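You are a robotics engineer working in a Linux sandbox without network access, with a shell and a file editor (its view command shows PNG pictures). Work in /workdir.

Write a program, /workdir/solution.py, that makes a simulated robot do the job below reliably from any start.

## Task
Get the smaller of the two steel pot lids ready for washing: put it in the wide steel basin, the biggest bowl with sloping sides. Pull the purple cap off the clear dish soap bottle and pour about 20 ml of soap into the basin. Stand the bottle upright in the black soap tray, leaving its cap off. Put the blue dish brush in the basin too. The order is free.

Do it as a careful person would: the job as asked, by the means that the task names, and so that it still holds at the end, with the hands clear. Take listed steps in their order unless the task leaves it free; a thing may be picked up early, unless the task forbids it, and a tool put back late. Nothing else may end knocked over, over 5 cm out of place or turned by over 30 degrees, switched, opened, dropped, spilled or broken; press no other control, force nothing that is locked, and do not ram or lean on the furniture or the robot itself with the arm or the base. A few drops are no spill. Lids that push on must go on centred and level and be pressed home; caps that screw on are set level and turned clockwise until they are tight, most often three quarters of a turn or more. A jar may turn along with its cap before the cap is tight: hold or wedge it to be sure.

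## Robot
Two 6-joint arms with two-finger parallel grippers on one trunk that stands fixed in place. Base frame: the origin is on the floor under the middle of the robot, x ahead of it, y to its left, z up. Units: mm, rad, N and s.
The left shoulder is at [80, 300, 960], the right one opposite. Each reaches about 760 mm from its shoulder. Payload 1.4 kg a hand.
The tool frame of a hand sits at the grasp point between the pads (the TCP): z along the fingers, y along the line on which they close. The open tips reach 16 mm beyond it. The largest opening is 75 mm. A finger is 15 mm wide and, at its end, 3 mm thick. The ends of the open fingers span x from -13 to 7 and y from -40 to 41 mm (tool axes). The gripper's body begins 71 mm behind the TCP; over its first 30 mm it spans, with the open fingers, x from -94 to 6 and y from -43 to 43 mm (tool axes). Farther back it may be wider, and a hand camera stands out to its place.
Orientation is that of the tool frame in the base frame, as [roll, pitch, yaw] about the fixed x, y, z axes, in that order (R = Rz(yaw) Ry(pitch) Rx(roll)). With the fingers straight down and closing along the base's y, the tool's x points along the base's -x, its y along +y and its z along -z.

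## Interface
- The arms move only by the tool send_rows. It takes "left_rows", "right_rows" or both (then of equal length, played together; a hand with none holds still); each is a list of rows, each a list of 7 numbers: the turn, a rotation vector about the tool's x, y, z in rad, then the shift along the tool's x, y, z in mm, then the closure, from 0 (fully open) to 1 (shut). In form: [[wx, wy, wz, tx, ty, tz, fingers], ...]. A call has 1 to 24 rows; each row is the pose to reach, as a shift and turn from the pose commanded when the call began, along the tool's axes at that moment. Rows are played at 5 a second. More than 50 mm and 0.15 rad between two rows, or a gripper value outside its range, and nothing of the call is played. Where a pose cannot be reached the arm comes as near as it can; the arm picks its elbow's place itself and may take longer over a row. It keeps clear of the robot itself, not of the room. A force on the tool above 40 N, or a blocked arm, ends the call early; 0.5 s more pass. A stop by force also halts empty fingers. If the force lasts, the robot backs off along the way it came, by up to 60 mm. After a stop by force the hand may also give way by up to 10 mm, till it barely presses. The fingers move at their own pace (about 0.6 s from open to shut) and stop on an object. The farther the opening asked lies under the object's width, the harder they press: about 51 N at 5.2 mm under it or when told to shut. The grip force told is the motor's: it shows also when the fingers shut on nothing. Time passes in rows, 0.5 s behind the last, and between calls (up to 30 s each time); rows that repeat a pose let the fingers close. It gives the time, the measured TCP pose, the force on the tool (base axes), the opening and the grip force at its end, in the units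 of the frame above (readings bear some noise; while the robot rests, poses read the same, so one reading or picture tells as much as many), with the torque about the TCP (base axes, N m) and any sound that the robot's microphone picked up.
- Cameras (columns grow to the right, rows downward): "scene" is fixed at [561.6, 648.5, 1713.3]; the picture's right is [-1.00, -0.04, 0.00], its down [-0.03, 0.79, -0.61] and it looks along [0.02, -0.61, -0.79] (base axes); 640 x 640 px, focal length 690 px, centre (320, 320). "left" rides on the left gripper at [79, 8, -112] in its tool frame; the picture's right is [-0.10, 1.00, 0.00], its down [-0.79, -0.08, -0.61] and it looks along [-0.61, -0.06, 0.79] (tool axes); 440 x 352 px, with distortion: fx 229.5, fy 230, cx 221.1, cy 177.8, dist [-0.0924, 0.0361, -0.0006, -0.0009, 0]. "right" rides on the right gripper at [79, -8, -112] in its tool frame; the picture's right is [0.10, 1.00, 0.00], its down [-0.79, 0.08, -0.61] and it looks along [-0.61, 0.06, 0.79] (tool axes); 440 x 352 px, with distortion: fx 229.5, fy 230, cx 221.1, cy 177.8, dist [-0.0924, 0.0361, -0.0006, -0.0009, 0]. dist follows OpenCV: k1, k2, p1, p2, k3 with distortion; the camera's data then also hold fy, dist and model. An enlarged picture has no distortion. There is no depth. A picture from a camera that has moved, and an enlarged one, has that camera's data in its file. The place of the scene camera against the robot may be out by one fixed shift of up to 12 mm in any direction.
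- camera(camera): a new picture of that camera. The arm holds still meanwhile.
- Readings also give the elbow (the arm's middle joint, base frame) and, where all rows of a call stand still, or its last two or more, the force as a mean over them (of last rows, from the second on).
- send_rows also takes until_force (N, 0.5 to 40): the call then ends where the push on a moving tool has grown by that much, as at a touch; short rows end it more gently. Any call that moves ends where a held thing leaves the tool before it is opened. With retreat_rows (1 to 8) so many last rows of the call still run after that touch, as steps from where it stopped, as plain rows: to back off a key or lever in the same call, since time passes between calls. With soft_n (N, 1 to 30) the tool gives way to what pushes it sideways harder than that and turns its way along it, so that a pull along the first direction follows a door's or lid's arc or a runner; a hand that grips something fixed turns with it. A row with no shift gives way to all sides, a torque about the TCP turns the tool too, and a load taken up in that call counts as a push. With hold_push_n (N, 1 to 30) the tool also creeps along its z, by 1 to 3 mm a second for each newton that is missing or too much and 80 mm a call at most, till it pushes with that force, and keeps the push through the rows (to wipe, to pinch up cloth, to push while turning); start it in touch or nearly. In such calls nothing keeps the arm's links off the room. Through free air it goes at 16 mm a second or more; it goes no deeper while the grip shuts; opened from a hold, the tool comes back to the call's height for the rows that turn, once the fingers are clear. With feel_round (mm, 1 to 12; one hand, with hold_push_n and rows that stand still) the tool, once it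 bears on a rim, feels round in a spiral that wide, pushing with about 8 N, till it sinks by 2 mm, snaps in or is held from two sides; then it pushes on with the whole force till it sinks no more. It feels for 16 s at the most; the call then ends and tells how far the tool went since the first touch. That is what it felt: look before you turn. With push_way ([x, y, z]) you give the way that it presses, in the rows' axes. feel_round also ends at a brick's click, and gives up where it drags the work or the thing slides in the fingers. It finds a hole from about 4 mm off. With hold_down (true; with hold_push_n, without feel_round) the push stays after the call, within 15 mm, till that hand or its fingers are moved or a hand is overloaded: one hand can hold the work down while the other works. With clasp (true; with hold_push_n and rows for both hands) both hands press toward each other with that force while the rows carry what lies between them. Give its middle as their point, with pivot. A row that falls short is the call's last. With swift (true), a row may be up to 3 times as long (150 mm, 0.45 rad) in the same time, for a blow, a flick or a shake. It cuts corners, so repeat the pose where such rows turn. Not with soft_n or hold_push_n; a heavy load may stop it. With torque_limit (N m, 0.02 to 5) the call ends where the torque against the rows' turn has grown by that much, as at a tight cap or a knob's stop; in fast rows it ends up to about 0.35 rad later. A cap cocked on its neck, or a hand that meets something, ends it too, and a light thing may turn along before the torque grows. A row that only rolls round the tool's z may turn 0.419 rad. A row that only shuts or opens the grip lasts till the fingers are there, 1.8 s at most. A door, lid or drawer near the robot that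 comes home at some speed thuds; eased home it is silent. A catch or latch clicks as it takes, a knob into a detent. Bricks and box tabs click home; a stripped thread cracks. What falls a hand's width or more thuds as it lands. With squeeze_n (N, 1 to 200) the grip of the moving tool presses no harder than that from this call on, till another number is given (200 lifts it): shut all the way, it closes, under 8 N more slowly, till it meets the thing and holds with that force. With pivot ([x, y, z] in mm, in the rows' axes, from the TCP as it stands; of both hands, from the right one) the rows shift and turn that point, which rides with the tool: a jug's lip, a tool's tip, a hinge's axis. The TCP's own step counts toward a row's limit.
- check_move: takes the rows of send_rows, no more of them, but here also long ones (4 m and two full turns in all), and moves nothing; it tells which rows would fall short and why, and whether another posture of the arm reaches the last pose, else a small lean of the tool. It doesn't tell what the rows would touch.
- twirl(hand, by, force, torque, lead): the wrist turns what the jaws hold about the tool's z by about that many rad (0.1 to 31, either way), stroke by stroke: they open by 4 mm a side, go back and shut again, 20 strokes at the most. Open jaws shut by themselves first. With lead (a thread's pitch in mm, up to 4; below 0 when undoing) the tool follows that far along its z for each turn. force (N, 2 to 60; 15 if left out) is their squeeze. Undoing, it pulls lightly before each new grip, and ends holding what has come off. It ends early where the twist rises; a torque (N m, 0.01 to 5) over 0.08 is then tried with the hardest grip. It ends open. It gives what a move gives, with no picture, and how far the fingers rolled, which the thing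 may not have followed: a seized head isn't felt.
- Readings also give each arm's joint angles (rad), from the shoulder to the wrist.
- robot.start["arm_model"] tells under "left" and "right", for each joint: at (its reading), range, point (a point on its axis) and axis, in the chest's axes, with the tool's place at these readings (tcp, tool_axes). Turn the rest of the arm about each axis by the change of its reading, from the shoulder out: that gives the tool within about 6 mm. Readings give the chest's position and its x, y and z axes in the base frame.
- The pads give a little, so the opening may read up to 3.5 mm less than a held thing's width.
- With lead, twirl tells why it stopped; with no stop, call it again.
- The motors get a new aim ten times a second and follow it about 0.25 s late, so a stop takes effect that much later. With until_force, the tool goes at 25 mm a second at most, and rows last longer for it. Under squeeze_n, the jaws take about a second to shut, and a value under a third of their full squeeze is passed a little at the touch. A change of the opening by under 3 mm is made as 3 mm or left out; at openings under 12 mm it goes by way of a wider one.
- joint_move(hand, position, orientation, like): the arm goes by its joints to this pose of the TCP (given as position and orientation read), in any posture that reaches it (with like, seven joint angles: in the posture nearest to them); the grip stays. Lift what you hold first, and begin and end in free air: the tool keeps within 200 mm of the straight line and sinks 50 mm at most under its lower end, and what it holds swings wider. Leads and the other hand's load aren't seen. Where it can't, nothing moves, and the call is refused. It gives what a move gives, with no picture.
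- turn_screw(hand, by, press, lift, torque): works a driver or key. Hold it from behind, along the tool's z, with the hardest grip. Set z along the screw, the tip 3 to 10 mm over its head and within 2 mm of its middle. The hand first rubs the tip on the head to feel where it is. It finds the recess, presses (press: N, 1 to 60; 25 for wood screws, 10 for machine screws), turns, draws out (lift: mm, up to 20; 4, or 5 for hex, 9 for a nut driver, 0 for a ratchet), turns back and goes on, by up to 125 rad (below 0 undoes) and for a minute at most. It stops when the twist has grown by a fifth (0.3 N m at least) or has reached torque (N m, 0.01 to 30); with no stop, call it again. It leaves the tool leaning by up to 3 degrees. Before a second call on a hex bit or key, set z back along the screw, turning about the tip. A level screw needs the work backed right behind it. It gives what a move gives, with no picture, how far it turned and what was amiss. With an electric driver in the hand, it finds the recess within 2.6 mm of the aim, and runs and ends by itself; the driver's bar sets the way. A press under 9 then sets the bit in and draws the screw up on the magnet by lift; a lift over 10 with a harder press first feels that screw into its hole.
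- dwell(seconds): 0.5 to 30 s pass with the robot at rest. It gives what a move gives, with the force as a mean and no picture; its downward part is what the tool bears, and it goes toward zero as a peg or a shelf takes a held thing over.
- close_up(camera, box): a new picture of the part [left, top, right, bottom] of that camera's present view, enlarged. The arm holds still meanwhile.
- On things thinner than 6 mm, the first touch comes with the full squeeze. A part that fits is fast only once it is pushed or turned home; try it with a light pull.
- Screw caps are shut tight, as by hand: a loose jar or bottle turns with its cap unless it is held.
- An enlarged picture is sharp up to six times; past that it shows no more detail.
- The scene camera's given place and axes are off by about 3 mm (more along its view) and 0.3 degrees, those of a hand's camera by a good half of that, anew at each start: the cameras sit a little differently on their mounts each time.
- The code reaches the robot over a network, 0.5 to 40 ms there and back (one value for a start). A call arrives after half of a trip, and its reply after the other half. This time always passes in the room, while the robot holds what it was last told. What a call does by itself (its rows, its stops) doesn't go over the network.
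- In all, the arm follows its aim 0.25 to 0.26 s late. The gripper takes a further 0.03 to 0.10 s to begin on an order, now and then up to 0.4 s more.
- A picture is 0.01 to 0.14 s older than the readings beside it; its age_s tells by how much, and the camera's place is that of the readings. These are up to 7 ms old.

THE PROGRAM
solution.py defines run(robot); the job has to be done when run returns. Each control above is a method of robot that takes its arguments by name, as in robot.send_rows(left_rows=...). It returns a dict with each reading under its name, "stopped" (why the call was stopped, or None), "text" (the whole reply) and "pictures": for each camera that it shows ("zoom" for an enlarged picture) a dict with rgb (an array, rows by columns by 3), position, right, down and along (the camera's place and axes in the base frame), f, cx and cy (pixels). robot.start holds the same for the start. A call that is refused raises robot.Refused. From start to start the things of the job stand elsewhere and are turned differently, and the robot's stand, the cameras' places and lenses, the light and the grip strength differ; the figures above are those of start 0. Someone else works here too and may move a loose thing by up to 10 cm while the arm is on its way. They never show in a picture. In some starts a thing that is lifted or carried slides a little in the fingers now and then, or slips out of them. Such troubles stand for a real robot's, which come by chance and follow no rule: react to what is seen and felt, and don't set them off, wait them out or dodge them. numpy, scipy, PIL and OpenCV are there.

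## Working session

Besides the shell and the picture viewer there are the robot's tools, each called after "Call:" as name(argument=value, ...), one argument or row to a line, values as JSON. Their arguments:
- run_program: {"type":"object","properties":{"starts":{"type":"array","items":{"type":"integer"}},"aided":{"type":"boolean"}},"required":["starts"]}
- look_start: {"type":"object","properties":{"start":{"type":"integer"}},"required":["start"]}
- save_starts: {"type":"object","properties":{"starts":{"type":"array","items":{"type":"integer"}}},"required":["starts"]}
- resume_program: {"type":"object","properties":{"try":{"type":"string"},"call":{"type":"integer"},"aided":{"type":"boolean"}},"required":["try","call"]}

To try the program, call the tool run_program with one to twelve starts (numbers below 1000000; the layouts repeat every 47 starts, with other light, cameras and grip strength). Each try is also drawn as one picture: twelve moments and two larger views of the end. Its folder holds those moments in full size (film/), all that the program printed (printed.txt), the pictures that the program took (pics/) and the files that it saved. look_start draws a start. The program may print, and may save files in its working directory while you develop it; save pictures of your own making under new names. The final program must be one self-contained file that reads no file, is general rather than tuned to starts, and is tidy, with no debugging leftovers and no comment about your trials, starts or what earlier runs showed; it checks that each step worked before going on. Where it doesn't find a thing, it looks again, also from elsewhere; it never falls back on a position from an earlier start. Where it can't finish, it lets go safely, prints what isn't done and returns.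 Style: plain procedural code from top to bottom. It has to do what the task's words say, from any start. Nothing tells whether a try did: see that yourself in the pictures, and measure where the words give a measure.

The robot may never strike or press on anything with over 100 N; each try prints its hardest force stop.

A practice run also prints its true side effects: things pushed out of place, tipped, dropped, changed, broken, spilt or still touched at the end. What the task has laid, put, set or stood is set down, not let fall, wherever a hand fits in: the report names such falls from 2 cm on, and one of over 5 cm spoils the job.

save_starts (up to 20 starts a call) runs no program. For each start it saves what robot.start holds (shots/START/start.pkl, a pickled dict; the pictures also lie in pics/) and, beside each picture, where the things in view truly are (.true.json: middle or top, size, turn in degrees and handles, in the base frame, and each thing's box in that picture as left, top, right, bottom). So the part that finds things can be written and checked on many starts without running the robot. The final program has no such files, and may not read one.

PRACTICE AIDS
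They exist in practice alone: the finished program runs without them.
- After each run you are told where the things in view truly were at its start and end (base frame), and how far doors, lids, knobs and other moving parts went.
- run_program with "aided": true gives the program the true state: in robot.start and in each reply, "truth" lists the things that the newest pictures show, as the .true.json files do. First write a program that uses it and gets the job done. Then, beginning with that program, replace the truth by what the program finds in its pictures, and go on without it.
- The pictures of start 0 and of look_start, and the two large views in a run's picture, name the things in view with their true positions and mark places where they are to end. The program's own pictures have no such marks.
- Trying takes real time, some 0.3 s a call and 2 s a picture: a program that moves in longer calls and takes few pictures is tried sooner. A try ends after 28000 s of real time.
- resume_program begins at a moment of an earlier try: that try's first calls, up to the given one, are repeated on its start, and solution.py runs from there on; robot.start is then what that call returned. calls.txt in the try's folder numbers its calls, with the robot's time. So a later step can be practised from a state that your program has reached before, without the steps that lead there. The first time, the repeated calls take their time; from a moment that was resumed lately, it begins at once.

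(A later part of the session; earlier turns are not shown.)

```bash
cd /workdir && wc -l src/*.py && cat src/a_head.py src/b_vision.py
```

```text
  120 src/a_head.py
  243 src/b_vision.py
  159 src/c_motion.py
   87 src/d_find.py
  189 src/e_bottle.py
   76 src/f_lid.py
   51 src/g_brush.py
   37 src/h_run.py
  962 total
"""Soap into the steel basin, the open bottle into the tray, the small lid and the brush into the basin."""
from types import SimpleNamespace

import cv2
import numpy as np
from scipy.spatial.transform import Rotation

# Sizes in mm. Heights are in the base frame.
COUNTER = 860
RIM_HEIGHT, RIM_RADIUS, FLOOR_HEIGHT = COUNTER + 91, 128, COUNTER + 5
KNOB_HEIGHT, LID_RADIUS = COUNTER + 48, 83
CAP_HEIGHT = COUNTER + 155
HEAD_HEIGHT = COUNTER + 25
TRAY_HEIGHT, PAD_HEIGHT = COUNTER + 34, COUNTER + 16
WORK_AREA = np.array([[470.0, -520.0], [900.0, 640.0]])
UP = np.array([0.0, 0.0, 1.0])
SIDE = {"left": 1, "right": -1}


class Trouble(Exception):
    """A step cannot go on."""


# ---------------------------------------------------------------- geometry

def turn(vector):
    return Rotation.from_rotvec(vector).as_matrix()


def turn_vector(matrix):
    return Rotation.from_matrix(matrix).as_rotvec()


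def spin(yaw):
    return turn(np.radians(yaw) * UP)


def heading(vector):
    return np.degrees(np.arctan2(vector[1], vector[0]))


def wrap(angle, period=360):
    return (angle + period / 2) % period - period / 2


def unit(vector):
    return vector / np.linalg.norm(vector)


def gap(a, b):
    """Distance in plan view."""
    return np.linalg.norm((np.asarray(a) - b)[..., :2], axis=-1)


def pose(point, axes):
    result = np.eye(4)
    result[:3, :3], result[:3, 3] = axes, point
    return result


def aim(yaw, tilt, roll=0):
    """Tool axes with the fingers heading to yaw, tilted up from straight down, and rolled (degrees)."""
    return spin(yaw) @ turn([0, -np.radians(tilt), 0]) @ np.diag([-1.0, 1.0, -1.0]) @ spin(roll)


def to_base(frame, points):
    return np.asarray(points) @ frame[:3, :3].T + frame[:3, 3]


def to_frame(frame, points):
    return (np.asarray(points) - frame[:3, 3]) @ frame[:3, :3]


def raised(frame, by):
    return pose(frame[:3, 3] + by * UP, frame[:3, :3])


def backed(frame, by):
    return pose(frame[:3, 3] - by * frame[:3, 2], frame[:3, :3])


def holding(point, axes, in_tool):
    """The tool pose that brings a point riding with the tool to this place."""
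    return pose(point - axes @ in_tool, axes)


def bearing(hand, point):
    return heading(point - np.array([60, 300 * SIDE[hand], 0]))


def slack(hand, frame):
    """How far a tool pose lies inside the arm's reach (mm) and the wrist's ranges (degrees)."""
    wrist = to_base(frame, [-44, 0, -166.5]) - [60, 300 * SIDE[hand], 960]
    into_plane = spin(-heading(wrist))
    wrist, axes = into_plane @ wrist, into_plane @ frame[:3, :3]
    fingers = axes[:, 2]
    tilt = np.arctan2(fingers[0], -fingers[2])
    out, up = wrist[0] - 20 - 74 * np.sin(tilt), wrist[2] + 74 * np.cos(tilt)
    stretch = np.hypot(out, up)
    forearm = np.arctan2(up, out) - np.arccos(min(1, (stretch ** 2 + 252.3 ** 2 - 264 ** 2) / (2 * stretch * 252.3)))
    unrolled = np.array([-np.cos(tilt), 0, -np.sin(tilt)])
    roll = np.arctan2(np.cross(unrolled, axes[:, 0]) @ fingers, unrolled @ axes[:, 0])
    angles = np.degrees([1.329 + forearm - tilt, np.arcsin(fingers[1]), roll])
    return min(516 - stretch, *(np.array([88, 88, 118]) - np.abs(angles)))


def tilt_of(frame):
    return np.degrees(np.arccos(-frame[2, 2]))


def reachable(hand, frame, spare=12):
    """A tool pose, with the fingers tilted up by as much as the arm needs to get there."""
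    across = unit(np.cross(frame[:3, 2] + [0.05, 0, 0], UP))
    for more in range(max(91 - int(tilt_of(frame)), 1)):
        tilted = pose(frame[:3, 3], turn(np.radians(more) * across) @ frame[:3, :3])
        if slack(hand, tilted) > spare:
            break
    if slack(hand, tilted) < -5:
        raise Trouble(f"a place is beyond the {hand} arm's reach")
    return tilted
# ---------------------------------------------------------------- shapes: lists of convex parts

def ring(rx, ry, z, power=2.0):
    a = np.linspace(0, 2 * np.pi, 32, endpoint=False)
    x, y = (np.sign(w) * np.abs(w) ** (2 / power) for w in (np.cos(a), np.sin(a)))
    return np.c_[rx * x, ry * y, np.full(32, z)]


def loft(rings):
    return [np.vstack(pair) for pair in zip(rings, rings[1:])]


def lathe(profile):
    return loft([ring(r, r, z) for r, z in profile])


def turned(shape, axes):
    return [part @ axes.T for part in shape]


# The knob's outline takes in its mirror image in the lid.
KNOB = lathe([(9, -34), (14, -31), (11.5, -25), (16, -22.5), (16.3, -19.5), (10, -13), (10, -7), (13, -4.5), (20, -2),
              (20, 3), (16.3, 5.5), (8, 6.5)])
CAP = lathe([(13.5, -12), (13.5, 11), (12.5, 12)])
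COLLAR = lathe([(12.8, -17), (12.8, -15)])
# The brush lies along +x from the middle of its head: x, half width, half thickness, z.
BRUSH_SPINE = np.array([[2, 11.5, 4, 1], [25, 9.5, 5.5, 5], [50, 8.5, 6, 7], [75, 9.5, 6.5, 5.5], [100, 11, 7, 2],
                        [135, 12.5, 8, -5], [165, 13, 8, -11], [205, 12.5, 7, -16], [218, 10, 5.5, -17], [225, 3, 2, -17]])
HANDLE = loft([ring(w, t, 0)[:, [2, 0, 1]] + [x, 0, z] for x, w, t, z in BRUSH_SPINE])
BRUSH = lathe([(20, -4), (21.5, -1.5), (21.5, 0), (18, 4), (10.5, 6)]) + HANDLE
GRIP_ON_NECK, GRIP_ON_HANDLE = np.array([48, 0, 7]), np.array([160, 0, -10])
TRAY_RIM = np.array([[-157, -65], [-147, -8], [-135, 32], [-110, 66], [-60, 91], [0, 100], [60, 87], [100, 64], [141, 26],
                     [159, -63], [142, -75], [70, -95], [0, -101], [-70, -96], [-140, -79]], float)
TRAY = [np.c_[TRAY_RIM, np.zeros(len(TRAY_RIM))]]
PAD = loft([ring(37.5, 45, z, 20) for z in (-10, 0)])


# ---------------------------------------------------------------- pictures

def project(pic, points):
    d = np.asarray(points, float) - pic["position"]
    depth = np.maximum(d @ pic["along"], 1e-3)
    x, y = np.clip(d @ pic["right"] / depth, -3, 3), np.clip(d @ pic["down"] / depth, -3, 3)
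    if "dist" in pic:
        k1, k2, p1, p2, k3 = pic["dist"]
        r = x * x + y * y
        s = 1 + r * (k1 + r * (k2 + r * k3))
        x, y = x * s + 2 * p1 * x * y + p2 * (r + 2 * x * x), y * s + p1 * (r + 2 * y * y) + 2 * p2 * x * y
    return np.stack([pic["cx"] + pic["f"] * x, pic["cy"] + pic.get("fy", pic["f"]) * y], -1)


def at_height(pic, point, z):
    """Where the line of sight through a point meets a level plane."""
    ray = point - pic["position"]
    return pic["position"] + ray * (z - pic["position"][2]) / ray[..., 2:]


def blur(image, sigma):
    return cv2.GaussianBlur(image, (0, 0), sigma)


def sample(pic, points, step):
    """The log colours that a picture shows at a grid of points, step mm apart; NaN outside of it."""
    pixels = project(pic, points).astype(np.float32)
    per_step = step * pic["f"] / np.linalg.norm(points.mean((0, 1)) - pic["position"])
    image = blur(pic["rgb"].astype(np.float32), max(0.5, 0.45 * per_step))
    return np.log(8 + cv2.remap(image, pixels[..., 0], pixels[..., 1], cv2.INTER_LINEAR, borderValue=(np.nan,) * 3))


def level_grid(corners, z, step):
    x, y = np.meshgrid(*(np.arange(lo, hi, step) for lo, hi in np.transpose(corners)))
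    return np.dstack([x, y, np.full(x.shape, z)])


def ramp(value, low, high):
    return np.clip((value - low) / (high - low), 0, 1)


def purple(colour):
    r, g, b = np.moveaxis(colour, -1, 0)
    return ramp(np.minimum((r + b) / 2, np.minimum(r, b) + 0.08) - g, 0.02, 0.3)


def blue(colour, least=0.12):
    r, g, b = np.moveaxis(colour, -1, 0)
    return ramp(np.minimum(b - g, 0.6 * (b - r) - np.maximum(r - g, 0)), least, 0.12 + 1.6 * least)


def bluish(colour):
    """Blue, taking in the pale sheen that it has from close by."""
    return blue(colour, 0.01)


def dark(colour):
    return 1 - ramp(colour.mean(-1), 3.3, 4.1)


def black(colour):
    """Dark and without the warm tone of the counter."""
    return 1 - ramp(colour.mean(-1) + 3 * (colour[..., 0] - colour[..., 2]), 3.5, 4.6)


def light(colour):
    return ramp(colour.mean(-1), 2.6, 4.2)


def match(pic, shape, tint, guess, span, step, depths=(1.0,), band=6):
    """Lays a shape's outline over the tinted patch that fits it best within span of the guess.

    depths are the distances to try, as multiples of the guess's. Returns the shape's place and the fit, -1 to 1.
    """
    eye = pic["position"]
    distance, along = np.linalg.norm(guess - eye), unit(guess - eye)
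    right = unit(np.cross(along, UP + 1e-3))
    down = np.cross(along, right)

    def flat(points):
        return (points - eye) @ np.c_[right, down] * (distance / step / ((points - eye) @ along))[:, None]

    nearest = flat(np.vstack(shape) + eye + min(depths) * (guess - eye))
    low, high = np.floor(nearest.min(0) - 2 * band).astype(int), np.ceil(nearest.max(0) + 2 * band).astype(int)
    play = int(span / step) + 2
    u, v = np.meshgrid(*(np.arange(a - play, b + play) * step for a, b in zip(low, high)))
    image = tint(sample(pic, guess + u[..., None] * right + v[..., None] * down, step))
    seen = np.isfinite(image).astype(np.float32)
    image = np.nan_to_num(image).astype(np.float32)
    image = seen * (blur(image, 1) / (blur(seen, 1) + 1e-6) - blur(image, band) / (blur(seen, band) + 1e-6))
    fits, spots = [], []
    for depth in depths:
        mask = np.zeros(4 * (high - low)[::-1], np.uint8)
        for part in shape:
            corners = 4 * (flat(part + eye + depth * (guess - eye)) - low) + 1.5
            cv2.fillConvexPoly(mask, cv2.convexHull(np.round(16 * corners).astype(np.int32)), 255, cv2.LINE_8, 4)
        mask = cv2.resize(mask.astype(np.float32) / 255, None, fx=0.25, fy=0.25, interpolation=cv2.INTER_AREA)
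        model = blur(mask, 1) - blur(mask, band)
        weight = blur(np.abs(model), band / 2)
        weight /= weight.max()
        common = cv2.matchTemplate(image, model * weight, cv2.TM_CCORR)
        power = cv2.matchTemplate(image ** 2 + 5e-4, weight, cv2.TM_CCORR)
        fit = common / np.sqrt(power * (model ** 2 * weight).sum())
        row, col = np.add(np.unravel_index(fit[1:-1, 1:-1].argmax(), np.subtract(fit.shape, 2)), 1)
        fits.append(fit[row, col])
        spots.append([col + summit(fit[row, col - 1:col + 2]), row + summit(fit[row - 1:row + 2, col])])
    best = int(np.argmax(fits))
    index = best + (summit(fits[best - 1:best + 2]) if 0 < best < len(fits) - 1 else 0)
    depth, col, row = (np.interp(index, range(len(fits)), series) for series in (depths, *np.transpose(spots)))
    return eye + depth * (guess - eye + step * ((col - play) * right + (row - play) * down)), float(fits[best])


def summit(three):
    """Offset of a parabola's top from the middle one of three values."""
    a, b, c = three
    return float(np.clip((c - a) / (2 * max(2 * b - a - c, 1e-9)), -0.5, 0.5))


def peaks(score, grid, count, apart):
    score, found = np.nan_to_num(score, nan=-9), []
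    for _ in range(count):
        index = np.unravel_index(score.argmax(), score.shape)
        found.append((grid[index], float(score[index])))
        score[gap(grid, grid[index]) < apart] = -9
    return found


def roundness(pic, grid, radii):
    """For each point of a level grid, how well the edges at these radii run round it."""
    step = grid[0, 1, 0] - grid[0, 0, 0]
    edge = int(max(radii) / step) + 4
    wide = level_grid([grid[0, 0, :2] - edge * step, grid[-1, -1, :2] + (edge + 0.5) * step], grid[0, 0, 2], step)
    dy, dx = np.nan_to_num(np.gradient(blur(sample(pic, wide, step).mean(-1), 0.7)))
    ways = [blur(w, 1.0) for w in (dx * dx - dy * dy, 2 * dx * dy, dx * dx + dy * dy)]
    u, v = np.meshgrid(*[np.arange(-edge, edge + 1) * step] * 2)
    band = sum(np.exp(-0.5 * ((np.hypot(u, v) - r) / step) ** 2) for r in radii)
    angle = 2 * np.arctan2(v, u)
    return sum(cv2.matchTemplate((way / (ways[2] + 1e-3)).astype(np.float32),
                                 (band * wave / band.sum()).astype(np.float32), cv2.TM_CCORR)
               for way, wave in zip(ways, (np.cos(angle), np.sin(angle))))


def blobs(pic, tint, z, size):
    """A level grid over the work area, and how much a tinted patch of this size stands out at each point."""
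    grid = level_grid(WORK_AREA, z, 3)
    image = tint(sample(pic, grid, 3))
    image = np.nan_to_num(image, nan=np.nanmedian(image) if np.isfinite(image).any() else 0)
    return grid, blur(image, size / 12) - blur(image, size / 4)


def best_match(pic, shape, tint, guesses, yaws, span, step):
    """The best of several guesses and turns of a shape at a known height: place, yaw and fit."""
    tries = []
    for guess in guesses:
        for yaw in yaws:
            place, fit = match(pic, turned(shape, spin(yaw)), tint, guess, span, step)
            tries.append(SimpleNamespace(at=at_height(pic, place, guess[2]), yaw=yaw, fit=fit))
    return max(tries, key=lambda found: found.fit)


def best_turn(pic, shape, tint, guesses, yaws, span, step):
    rough = best_match(pic, shape, tint, guesses, yaws, span, 2 * step)
    return best_match(pic, shape, tint, [rough.at], rough.yaw + (yaws[1] - yaws[0]) * np.linspace(-0.6, 0.6, 7), 15, step)


# ---------------------------------------------------------------- finding things from afar

def spot_basin(pic):
    grid = level_grid(WORK_AREA, RIM_HEIGHT, 2)
    at, fit = peaks(roundness(pic, grid, [RIM_RADIUS - 2, RIM_RADIUS]), grid, 1, 0)[0]
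    return SimpleNamespace(at=at, yaw=0, fit=fit)


def spot_lid(pic):
    """A dark knob in the middle of rings of the small lid's size."""
    low = level_grid(WORK_AREA, COUNTER + 6, 2)
    rings = roundness(pic, low, [68, 75, 82])
    grid, score = blobs(pic, dark, KNOB_HEIGHT - 5, 50)
    tries = []
    for at, _ in peaks(rings, low, 3, 40) + peaks(score, grid, 12, 40):
        found = best_match(pic, KNOB, dark, [np.r_[at[:2], KNOB_HEIGHT]], [0], 16, 1.5)
        found.fit = np.sqrt(max(rings[gap(low, found.at) < 9].max(initial=0), 0) * max(found.fit, 0))
        tries.append(found)
    return max(tries, key=lambda found: found.fit)


def spot_cap(pic, z=CAP_HEIGHT):
    grid, score = blobs(pic, purple, z, 30)
    return best_match(pic, CAP + COLLAR, purple, [at for at, _ in peaks(score, grid, 5, 30)], [0], 20, 1.2)


def spot_brush(pic):
    grid, score = blobs(pic, blue, HEAD_HEIGHT, 40)
    return best_turn(pic, BRUSH, blue, [peaks(score, grid, 1, 0)[0][0]], np.arange(-180, 180, 10), 230, 2)


def spot_tray(pic):
    """The tray, and as its place the middle of the floor that the scouring pad leaves bare."""
    grid, score = blobs(pic, black, PAD_HEIGHT, 200)
    pad = best_turn(pic, PAD, light, [at for at, _ in peaks(score, grid, 4, 120)], np.arange(-90, 90, 15), 120, 1.5)
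    tray = best_turn(pic, TRAY, black, [np.r_[pad.at[:2], TRAY_HEIGHT]], np.arange(-180, 180, 10), 80, 1.1)
    floor, taken = (cv2.convexHull(part[:, :2].astype(np.float32))
                    for part in (tray.at + 0.71 * TRAY[0] @ spin(tray.yaw).T, pad.at + PAD[0] @ spin(pad.yaw).T))
    spots = level_grid([tray.at[:2] - 100, tray.at[:2] + 100], COUNTER + 3, 2).reshape(-1, 3)
    room = [min(cv2.pointPolygonTest(floor, at, True), -cv2.pointPolygonTest(taken, at, True)) for at in spots[:, :2].tolist()]
    return SimpleNamespace(at=spots[np.argmax(room)], yaw=tray.yaw, fit=min(tray.fit, pad.fit))
```

```bash
cd /workdir && cat src/c_motion.py src/d_find.py
```

```text
# ---------------------------------------------------------------- the arms

def tool(bot, hand):
    return pose(bot.now[hand + "_position"], Rotation.from_euler("xyz", bot.now[hand + "_orientation"]).as_matrix())


def opening(bot, hand):
    return bot.now[hand + "_gripper_width"]


def check_loads(bot):
    for hand, load in bot.loads.items():
        if abs(opening(bot, hand) - load.width) > 6:
            raise Trouble(f"the {load.name} has slipped")


def play(bot, steps, **options):
    """Plays, for each hand named, turns and shifts given in the tool's axes."""
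    rows = {hand + "_rows": [[*map(float, step), bot.closure[hand]] for step in steps[hand]] for hand in steps}
    bot.now = bot.robot.send_rows(**rows, **options)
    if bot.now["stopped"]:
        raise Trouble(bot.now["stopped"])
    check_loads(bot)


def move(bot, hand, goal, pace=35):
    """Goes to a pose along a straight line, by at most pace mm a row."""
    for _ in range(6):
        way = np.linalg.inv(tool(bot, hand)) @ goal
        whole = np.r_[turn_vector(way[:3, :3]), way[:3, 3]]
        count = int(max(np.linalg.norm(whole[:3]) * 300, np.linalg.norm(whole[3:])) / pace) + 1
        play(bot, {hand: [whole * k / count for k in range(1, min(count, 24) + 1)]})
        if "out of reach" in bot.now["text"]: dbg("OUT OF REACH", hand, goal[:3, 3], slack(hand, goal), miss(bot, hand, goal))
        if count <= 24:
            return


def miss(bot, hand, goal):
    """How far the tool is from a pose, in mm; a degree counts as 2 mm."""
    way = np.linalg.inv(tool(bot, hand)) @ goal
    return max(np.linalg.norm(way[:3, 3]), 2 * np.degrees(np.linalg.norm(turn_vector(way[:3, :3]))))


def reach(bot, hand, goal, within=4, pace=35):
    """Goes to a pose and makes up for what the soft joints fall short."""
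    for _ in range(4):
        move(bot, hand, goal, pace)
        if miss(bot, hand, goal) < within:
            return
    dbg("short", hand, miss(bot, hand, goal))
    if miss(bot, hand, goal) > within + 15:
        raise Trouble(f"the {hand} hand does not get to its place")


def shift(bot, hand, by, pace=35):
    move(bot, hand, pose(tool(bot, hand)[:3, 3] + by, tool(bot, hand)[:3, :3]), pace)


def lower(bot, hand, lowest):
    """Lets a hand down step by step until it comes to rest; the tool is to be above the height lowest by then."""
    sunk = [0]
    while sum(sunk[-2:]) > 3.5 or (max(sunk) < 4 and len(sunk) < 6):
        before = tool(bot, hand)[2, 3]
        if before < lowest:
            raise Trouble(f"there is nothing under the {hand} hand")
        shift(bot, hand, -7 * UP, 3)
        sunk.append(before - tool(bot, hand)[2, 3])
    dbg("lower", tool(bot, hand)[2, 3] - lowest, np.array(sunk))


def park(bot, hand):
    """Draws a hand back from the counter, to where it hides nothing."""
    here = tool(bot, hand)
    if here[0, 3] > 420 and here[2, 3] < 980:
        move(bot, hand, reachable(hand, raised(backed(here, 20), 980 - here[2, 3])))
    move(bot, hand, pose([345, 320 * SIDE[hand], 970], aim(0, 40)))


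def withdraw(bot, hand):
    move(bot, hand, backed(tool(bot, hand), 70), 15)
    park(bot, hand)


# ---------------------------------------------------------------- holding things

def open_to(bot, hand, width):
    bot.loads.pop(hand, None)
    bot.closure[hand] = float(1 - width / 75)
    play(bot, {hand: np.zeros((4, 6))}, squeeze_n=200)


def grasp(bot, hand, name, thing, least, most):
    """Shuts a hand on a thing of this pose and width, first gently, then fully, and notes how it holds it."""
    bot.closure[hand] = 1.0
    play(bot, {hand: np.zeros((7, 6))}, squeeze_n=30)
    play(bot, {hand: np.zeros((4, 6))}, squeeze_n=200)
    dbg("grasp", name, opening(bot, hand))
    if not least < opening(bot, hand) < most:
        raise Trouble(f"the {name} is not between the fingers")
    here = tool(bot, hand)
    bot.loads[hand] = SimpleNamespace(name=name, width=opening(bot, hand), home=here, grip=np.linalg.inv(thing) @ here)
    return bot.loads[hand]


def holds(bot, hand, name):
    return hand in bot.loads and bot.loads[hand].name == name


def held(bot, hand):
    """The pose of what a hand holds."""
    return tool(bot, hand) @ np.linalg.inv(bot.loads[hand].grip)


def bringing(bot, hand, point, axes):
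    """The tool pose that brings what a hand holds to this place and turn."""
    return reachable(hand, pose(point, axes) @ bot.loads[hand].grip)


def lift(bot, hand, away, height):
    """Lifts what a hand has gripped, and carries it a way across."""
    home = bot.loads[hand].home
    move(bot, hand, reachable(hand, pose(home[:3, 3] + 0.2 * away + 60 * UP, home[:3, :3]), 3), 12)
    move(bot, hand, reachable(hand, pose(home[:3, 3] + away + height * UP, home[:3, :3]), 3), 20)


def set_down(bot, hand, goal, above):
    """Lets what a hand holds down from so far above a tool pose until it is borne, and lets go."""
    reach(bot, hand, reachable(hand, raised(goal, above)), 5, 12)
    lower(bot, hand, goal[2, 3] - 40)
    dbg("down", bot.loads[hand].name, truth(bot.loads[hand].name, bot))
    open_to(bot, hand, min(opening(bot, hand) + 26, 75))
    withdraw(bot, hand)


def put_back(bot, hand):
    """Sets what a hand holds down at its home, however low it may hang in the fingers."""
    home = bot.loads[hand].home
    if gap(tool(bot, hand)[:3, 3], home[:3, 3]) > 40:
        move(bot, hand, reachable(hand, raised(home, 140)), 20)
    set_down(bot, hand, home, min(75, max(tool(bot, hand)[2, 3] - home[2, 3], 10)))


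def recover(bot):
    """After a mishap: puts back what has slid in the fingers, and takes empty hands out of the way."""
    slid = [hand for hand, load in bot.loads.items() if abs(opening(bot, hand) - load.width) > 6]
    for hand in slid:
        bot.loads[hand].width = opening(bot, hand)
        if opening(bot, hand) < 4:
            del bot.loads[hand]
    if "left" in bot.loads and holds(bot, "right", bot.loads["left"].name):
        del bot.loads["left"]
    for hand in SIDE:
        if hand not in bot.loads and tool(bot, hand)[0, 3] > 375:
            open_to(bot, hand, min(opening(bot, hand) + 30, 75))
            withdraw(bot, hand)
    for hand in set(slid) & set(bot.loads):
        put_back(bot, hand)


# ---------------------------------------------------------------- looking for things

# For each thing: how it is found from afar, the least fit that counts, and the hand that may go and look for it.
SPOTTERS = {"basin": (spot_basin, 0.42, "left"), "cap": (spot_cap, 0.55, "right"), "lid": (spot_lid, 0.4, "left"),
            "brush": (spot_brush, 0.6, "right"), "tray": (spot_tray, 0.4, "left")}
# For each thing seen from close by: its shape, tint and size, and the turns to try.
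LOOKS = {"cap": (CAP + COLLAR, purple, 20, [0]), "lid": (KNOB, dark, 25, [0]),
         "brush": (BRUSH, bluish, 35, range(-12, 13, 3)),
         "handle": ([part - GRIP_ON_HANDLE for part in BRUSH], bluish, 45, range(-12, 13, 3))}


def picture(bot, camera):
    return bot.robot.camera(camera=camera)["pictures"][camera]


def close_up(bot, camera, point, radius):
    """An enlarged picture of what lies within radius of a point."""
    pic = dict(bot.robot.start["pictures"][camera])
    if camera != "scene":
        moved = tool(bot, camera) @ np.linalg.inv(bot.first[camera])
        pic.update({way: moved[:3, :3] @ pic[way] for way in ("right", "down", "along")}, position=to_base(moved, pic["position"]))
    size = np.array(pic["rgb"].shape[1::-1])
    half = size / 2 * np.clip(2 * radius * pic["f"] / max((point - pic["position"]) @ pic["along"], 1) / size.min(), 1 / 6, 1)
    middle = np.clip(project(pic, point), half, size - half)
    return bot.robot.close_up(camera=camera, box=[round(edge) for edge in (*(middle - half), *(middle + half))])["pictures"]["zoom"]


def find(bot, name):
    """Finds a thing with the scene camera, else with a hand's camera from above."""
    spot, least, hand = SPOTTERS[name]
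    found = spot(picture(bot, "scene"))
    dbg("find", name, found.at, found.yaw, found.fit)
    if found.fit < least:
        for side in (350, 150):
            move(bot, hand, pose([450, side * SIDE[hand], 1130], aim(0, 18)))
            found = max(found, spot(picture(bot, hand)), key=lambda one: one.fit)
            dbg("survey", name, found.at, found.yaw, found.fit)
        park(bot, hand)
    if found.fit < least:
        raise Trouble(f"the {name} is not to be seen")
    return found


def sight(bot, hand, name, guess, span):
    """The pose of a thing as a hand's camera sees it, within span of a guess; its size tells how far it is."""
    shape, tint, size, yaws = LOOKS[name]
    at, axes = guess[:3, 3], guess[:3, :3]
    pic = close_up(bot, hand, at, size + span)
    depths = 1 + np.clip(1.2 * span / np.linalg.norm(at - pic["position"]), 0.08, 0.3) * np.linspace(-1, 1, 7)
    tries = [(*match(pic, turned(shape, spin(yaw) @ axes), tint, at, span, size / 20, depths, band=4), yaw) for yaw in yaws]
    rough, _, yaw = max(tries, key=lambda one: one[1])
    place, fit = match(pic, turned(shape, spin(yaw) @ axes), tint, rough, 5, size / 45, np.linspace(0.9, 1.1, 9), band=5)
    dbg("sight", name, place, place - at, yaw, fit)
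    if fit < 0.45:
        raise Trouble(f"the {name} is not where it was")
    return pose(place, spin(yaw) @ axes)


def home_in(bot, hand, name, thing, grip, backs):
    """Comes up to a thing by stages, and looks at each until it keeps its place. grip is the tool's pose in its frame."""
    for back in backs:
        for _ in range(4):
            reach(bot, hand, reachable(hand, backed(thing @ grip, back), 3), 3 + back / 15, 12 + back / 5)
            before, thing = thing, sight(bot, hand, name, thing, 18 + back / 2)
            if np.linalg.norm((thing - before)[:3, 3]) < 5 + back / 6:
                break
    return thing


def check_basin(bot, basin):
    """Makes sure, with a hand over it, that the basin still stands where it was found."""
    grid = level_grid([basin[:2] - 120, basin[:2] + 120], RIM_HEIGHT, 2)
    at, fit = peaks(roundness(picture(bot, "scene"), grid, [RIM_RADIUS - 2, RIM_RADIUS]), grid, 1, 0)[0]
    dbg("check basin", at - basin, fit)
    return at if fit > 0.3 else basin


def lies_in_basin(bot, name, thing):
    """Whether the scene camera shows a thing about where it was to be laid."""
    shape, tint, size, _ = LOOKS[name]
    pic = close_up(bot, "scene", thing[:3, 3], 220)
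    tries = [match(pic, turned(shape, spin(yaw) @ thing[:3, :3]), tint, thing[:3, 3], 45, size / 20, band=4)
             for yaw in range(-30, 31, 10)]
    dbg("lies", name, max(tries, key=lambda one: one[1])[0] - thing[:3, 3], max(fit for _, fit in tries), truth(name))
    return max(fit for _, fit in tries) > 0.5
```

```bash
cd /workdir && cat src/e_bottle.py
```

```text
# ---------------------------------------------------------------- the bottle

# The bottle's frame lies in the middle of its cap, with z up and x away from the hand that holds it.
HAND_ON_BOTTLE = pose([-7, 0, -58], aim(0, 72))
HAND_ON_CAP = holding(np.zeros(3), aim(0, 48), np.array([2, 0, 4]))
MOUTH, BOTTLE_BASE = 9 * UP, COUNTER - CAP_HEIGHT
ML_PER_MM, ML_PER_DEGREE, DOSE = 2.1, 3.4, 20


def bottle_turn(bot, cap):
    """The heading of the bottle's long side, from the outline of the soap in it."""
    foot = cap + BOTTLE_BASE * UP
    pic = close_up(bot, "right", foot + 20 * UP, 60)

    def fit(yaw, fill):
        soap = loft([ring(29, 19, 0, 2.7), ring(31.5, 21, 3, 2.7), ring(31.5, 21, fill, 2.7)])
        return match(pic, turned(soap, spin(yaw)), purple, foot, 25, 1, (0.94, 0.98, 1.02, 1.06), band=4)[1], yaw, fill

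    _, yaw, fill = max(fit(yaw, fill) for yaw in range(-90, 90, 15) for fill in (14, 21, 30, 42))
    best = max(fit(yaw + more, fill * factor) for more in (-8, -4, 0, 4, 8) for factor in (0.85, 1, 1.15))
    dbg("turn", best, truth("bottle"))
    return best[1]


def take_bottle(bot):
    """Grips the bottle under its shoulder with the right hand, and lifts it clear of the basin."""
    basin, cap = find(bot, "basin").at, pose(find(bot, "cap").at, spin(5))
    open_to(bot, "right", 75)
    cap = home_in(bot, "right", "cap", cap, pose([-79, 0, -56], aim(0, 45)), (100,))[:3, 3]
    yaw = wrap(bottle_turn(bot, cap) - 10, 90) + 10
    cap = home_in(bot, "right", "cap", pose(cap, spin(np.clip(yaw, -22, 40))), HAND_ON_BOTTLE, (85, 40))
    reach(bot, "right", reachable("right", cap @ HAND_ON_BOTTLE, 3), 3, 12)
    grasp(bot, "right", "bottle", cap, 37, 66)
    seen = best_match(picture(bot, "scene"), CAP + COLLAR, purple, [np.r_[cap[:2, 3], CAP_HEIGHT]], [0], 30, 1.2)
    bot.offset["right"] = (cap[:3, 3] - seen.at) * (seen.fit > 0.5)
    dbg("offset", bot.offset["right"], seen.fit)
    lift(bot, "right", 20 * unit((cap[:3, 3] - basin) * [1, 1, 0]) + [-50, 0, 0], 125)


def bottle_view(bot, bottle, depth, top, bottom, half_width):
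    """The right hand's view of a bottle, laid onto an upright plane through it: heights and log colours."""
    y, z = np.meshgrid(np.arange(-half_width, half_width, 0.5), np.arange(top, bottom, -0.25))
    points = to_base(bottle, np.dstack([np.full(y.shape, depth), y, z]))
    return z[:, 0], sample(close_up(bot, "right", points.mean((0, 1)), 40), points, 0.25)


def flattest(strength, width):
    """The row of an image with the strongest level run of this many columns, and how strong that is."""
    runs = np.median(np.lib.stride_tricks.sliding_window_view(np.nan_to_num(strength), width, axis=1), -1).max(1)
    return runs.argmax(), runs.max()


def collar_height(bot, bottle):
    """Where the dark collar of the bottle's neck is seen in the bottle's frame; None if it is not."""
    z, colour = bottle_view(bot, bottle, -13, 0, -36, 16)
    shade = cv2.blur(colour.mean(-1), (1, 4))
    row, strength = flattest(np.minimum(shade[:-24], shade[24:]) - shade[12:-12], 24)
    dbg("collar", z[row + 12], strength)
    return z[row + 12] if strength > 0.2 else None


def pull_cap(bot):
    """The left hand pulls the cap off the bottle, which the right hand holds in front of the trunk."""
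    if not holds(bot, "right", "bottle"):
        take_bottle(bot)
        move(bot, "right", bringing(bot, "right", [445, -55, 1130], spin(45)))
    reach(bot, "right", bringing(bot, "right", [441, -13, 1048], spin(80)), 6)
    open_to(bot, "left", 44)
    cap = home_in(bot, "left", "cap", pose(held(bot, "right")[:3, 3], spin(-80)), HAND_ON_CAP, (100, 40))
    reach(bot, "left", cap @ HAND_ON_CAP, 2.5, 12)
    load = grasp(bot, "left", "bottle", cap, 22, 30)
    apart = tool(bot, "left")[2, 3] - tool(bot, "right")[2, 3] + 45
    for _ in range(6):
        if tool(bot, "left")[2, 3] - tool(bot, "right")[2, 3] < apart:
            play(bot, {hand: [[0, 0, 0, *(SIDE[hand] * by * UP @ tool(bot, hand)[:3, :3])] for by in (5, 10, 15)] for hand in SIDE})
            dbg("pull", tool(bot, "left")[2, 3] - tool(bot, "right")[2, 3] - apart + 45, opening(bot, "left"), opening(bot, "right"))
    if tool(bot, "left")[2, 3] - tool(bot, "right")[2, 3] < apart:
        raise Trouble("the cap does not come off")
    load.name, load.home = "cap", None
    move(bot, "left", backed(tool(bot, "left"), 60))
    park(bot, "left")
    if collar_height(bot, held(bot, "right")) is None:
        raise Trouble("the bottle's neck is not to be seen")


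def put_cap_down(bot):
    """Stands the cap on the counter to the left of the basin, as far from the lid as may be."""
    basin, lid = find(bot, "basin").at, find(bot, "lid").at
    spots = [np.array([basin[0] - 60, basin[1] + aside, COUNTER + 12]) for aside in (175, 460)]
    spot = max(spots, key=lambda at: abs(bearing("left", at) - bearing("left", lid)))
    goal = bot.loads["left"].home = bringing(bot, "left", spot, spin(bearing("left", spot)))
    move(bot, "left", raised(backed(goal, 100), 60))
    set_down(bot, "left", goal, 35)


def soap_left(bot):
    """The soap in the upright bottle in ml, from how far its level lies under the collar; None if that is not seen."""
    bottle, broadside = held(bot, "right"), bot.loads["right"].width > 52
    collar = collar_height(bot, bottle)
    z, colour = bottle_view(bot, bottle, 20 if broadside else 30, -108, -165, 26)
    tint = cv2.blur((colour[..., 0] + colour[..., 2]) / 2 - colour[..., 1], (1, 4))
    row, strength = flattest(tint[8:] - tint[:-8], 36)
    dbg("level", z[row + 4], strength)
    if collar is not None and strength > 0.07:
        return ML_PER_MM * (z[row + 4] - collar - 16 - BOTTLE_BASE + 3)


def pouring(bot, basin, roll, back):
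    """The right hand's pose, level and rolled, that holds the bottle's mouth over the basin; back in the hand's heading."""
    yaw = bearing("right", basin) - 12
    in_tool = to_frame(bot.loads["right"].grip, MOUTH)
    for short in range(0, 100, 3):
        mouth = basin + bot.offset["right"] * [1, 1, 0] + spin(yaw) @ [0, -25, 75] - spin(yaw + 12) @ [short, 0, 0]
        if slack("right", holding(mouth, aim(yaw, 90, -105), in_tool)) > 8:
            return holding(mouth + spin(yaw) @ back, aim(yaw, 90, -roll), in_tool)
    raise Trouble("the basin is beyond the right arm's reach")


def hold_upright(bot, basin):
    """Holds the bottle upright, high beside the basin."""
    yaw = bearing("right", basin) - 12
    place = pouring(bot, basin, 90, [-100, -10, 125])[:3, 3]
    reach(bot, "right", bringing(bot, "right", place, spin(yaw)), 4, 25)


def tip_bottle(bot, basin, roll):
    """Tips the bottle over the basin until the flow has died down, and rights it again. Returns the basin's place."""
    for _ in range(3):
        move(bot, "right", pouring(bot, basin, 60, [-25, -15, 60]), 25)
        reach(bot, "right", pouring(bot, basin, 78, [0, 0, 22]), 5, 15)
        before, basin = basin, check_basin(bot, basin)
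        if gap(before, basin) < 12:
            break
    play(bot, {"right": [[0, 0, -np.radians(roll - 78) * min(k / 4, 1), 0, 0, 0] for k in range(1, 9)]}, pivot=[-44, 0, 0])
    bot.now = bot.robot.dwell(seconds=6)
    dbg("tipped", roll, float(np.degrees(np.arccos(held(bot, "right")[2, 2]))), truth("bottle", bot))
    move(bot, "right", pouring(bot, basin, 60, [-25, -15, 60]))
    hold_upright(bot, basin)
    return basin


def pour(bot):
    """Tips the bottle a little farther each time, until the level in it has fallen by the dose."""
    basin = find(bot, "basin").at
    move(bot, "right", raised(tool(bot, "right"), max(1085 - tool(bot, "right")[2, 3], 0)))
    hold_upright(bot, basin)
    bot.now = bot.robot.dwell(seconds=10)
    soap = bot.soap = bot.soap or SimpleNamespace(full=soap_left(bot), roll=0, poured=0)
    dbg("full", soap.full)
    while soap.poured < DOSE - 2.5:
        if soap.roll > 111:
            raise Trouble(f"only {soap.poured:.0f} ml of soap come out")
        if soap.full is None:
            roll = 104.5  # where the label hides the level: the tilt that gives about the dose
        elif soap.roll:
            roll = soap.roll + np.clip((DOSE - soap.poured) / ML_PER_DEGREE, 1, 4)
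        else:
            roll = 99 - max(soap.full - 55, 0) / 4
        basin = tip_bottle(bot, basin, roll)
        bot.now = bot.robot.dwell(seconds=12)
        left = soap_left(bot)
        soap.roll, soap.poured = roll, DOSE if None in (soap.full, left) else soap.full - left
        dbg("poured", soap.poured)


def stand_bottle(bot):
    """Stands the bottle on the tray's bare floor, beside the pad."""
    move(bot, "right", bringing(bot, "right", [370, -150, 1120], spin(20)))
    tray = find(bot, "tray")
    for _ in range(3):
        goal = bringing(bot, "right", tray.at + bot.offset["right"] - BOTTLE_BASE * UP, spin(tray.yaw + 35))
        reach(bot, "right", raised(goal, 90), 8, 25)
        before, tray = tray, max(spot_tray(picture(bot, "scene")), SimpleNamespace(at=tray.at, yaw=tray.yaw, fit=0.4), key=lambda one: one.fit)
        dbg("tray again", tray.at - before.at, tray.yaw - before.yaw, tray.fit)
        if gap(before.at, tray.at) < 15:
            break
    reach(bot, "right", raised(goal, 50), 4, 20)
    reach(bot, "right", raised(goal, 22), 4, 12)
    lower(bot, "right", goal[2, 3] - 25)
    bottle = held(bot, "right")
    dbg("down", "bottle", truth("bottle", bot))
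    open_to(bot, "right", 75)
    move(bot, "right", backed(tool(bot, "right"), 60), 15)
    stands = collar_height(bot, bottle) is not None
    park(bot, "right")
    if not stands:
        raise Trouble("the bottle does not stand")
```

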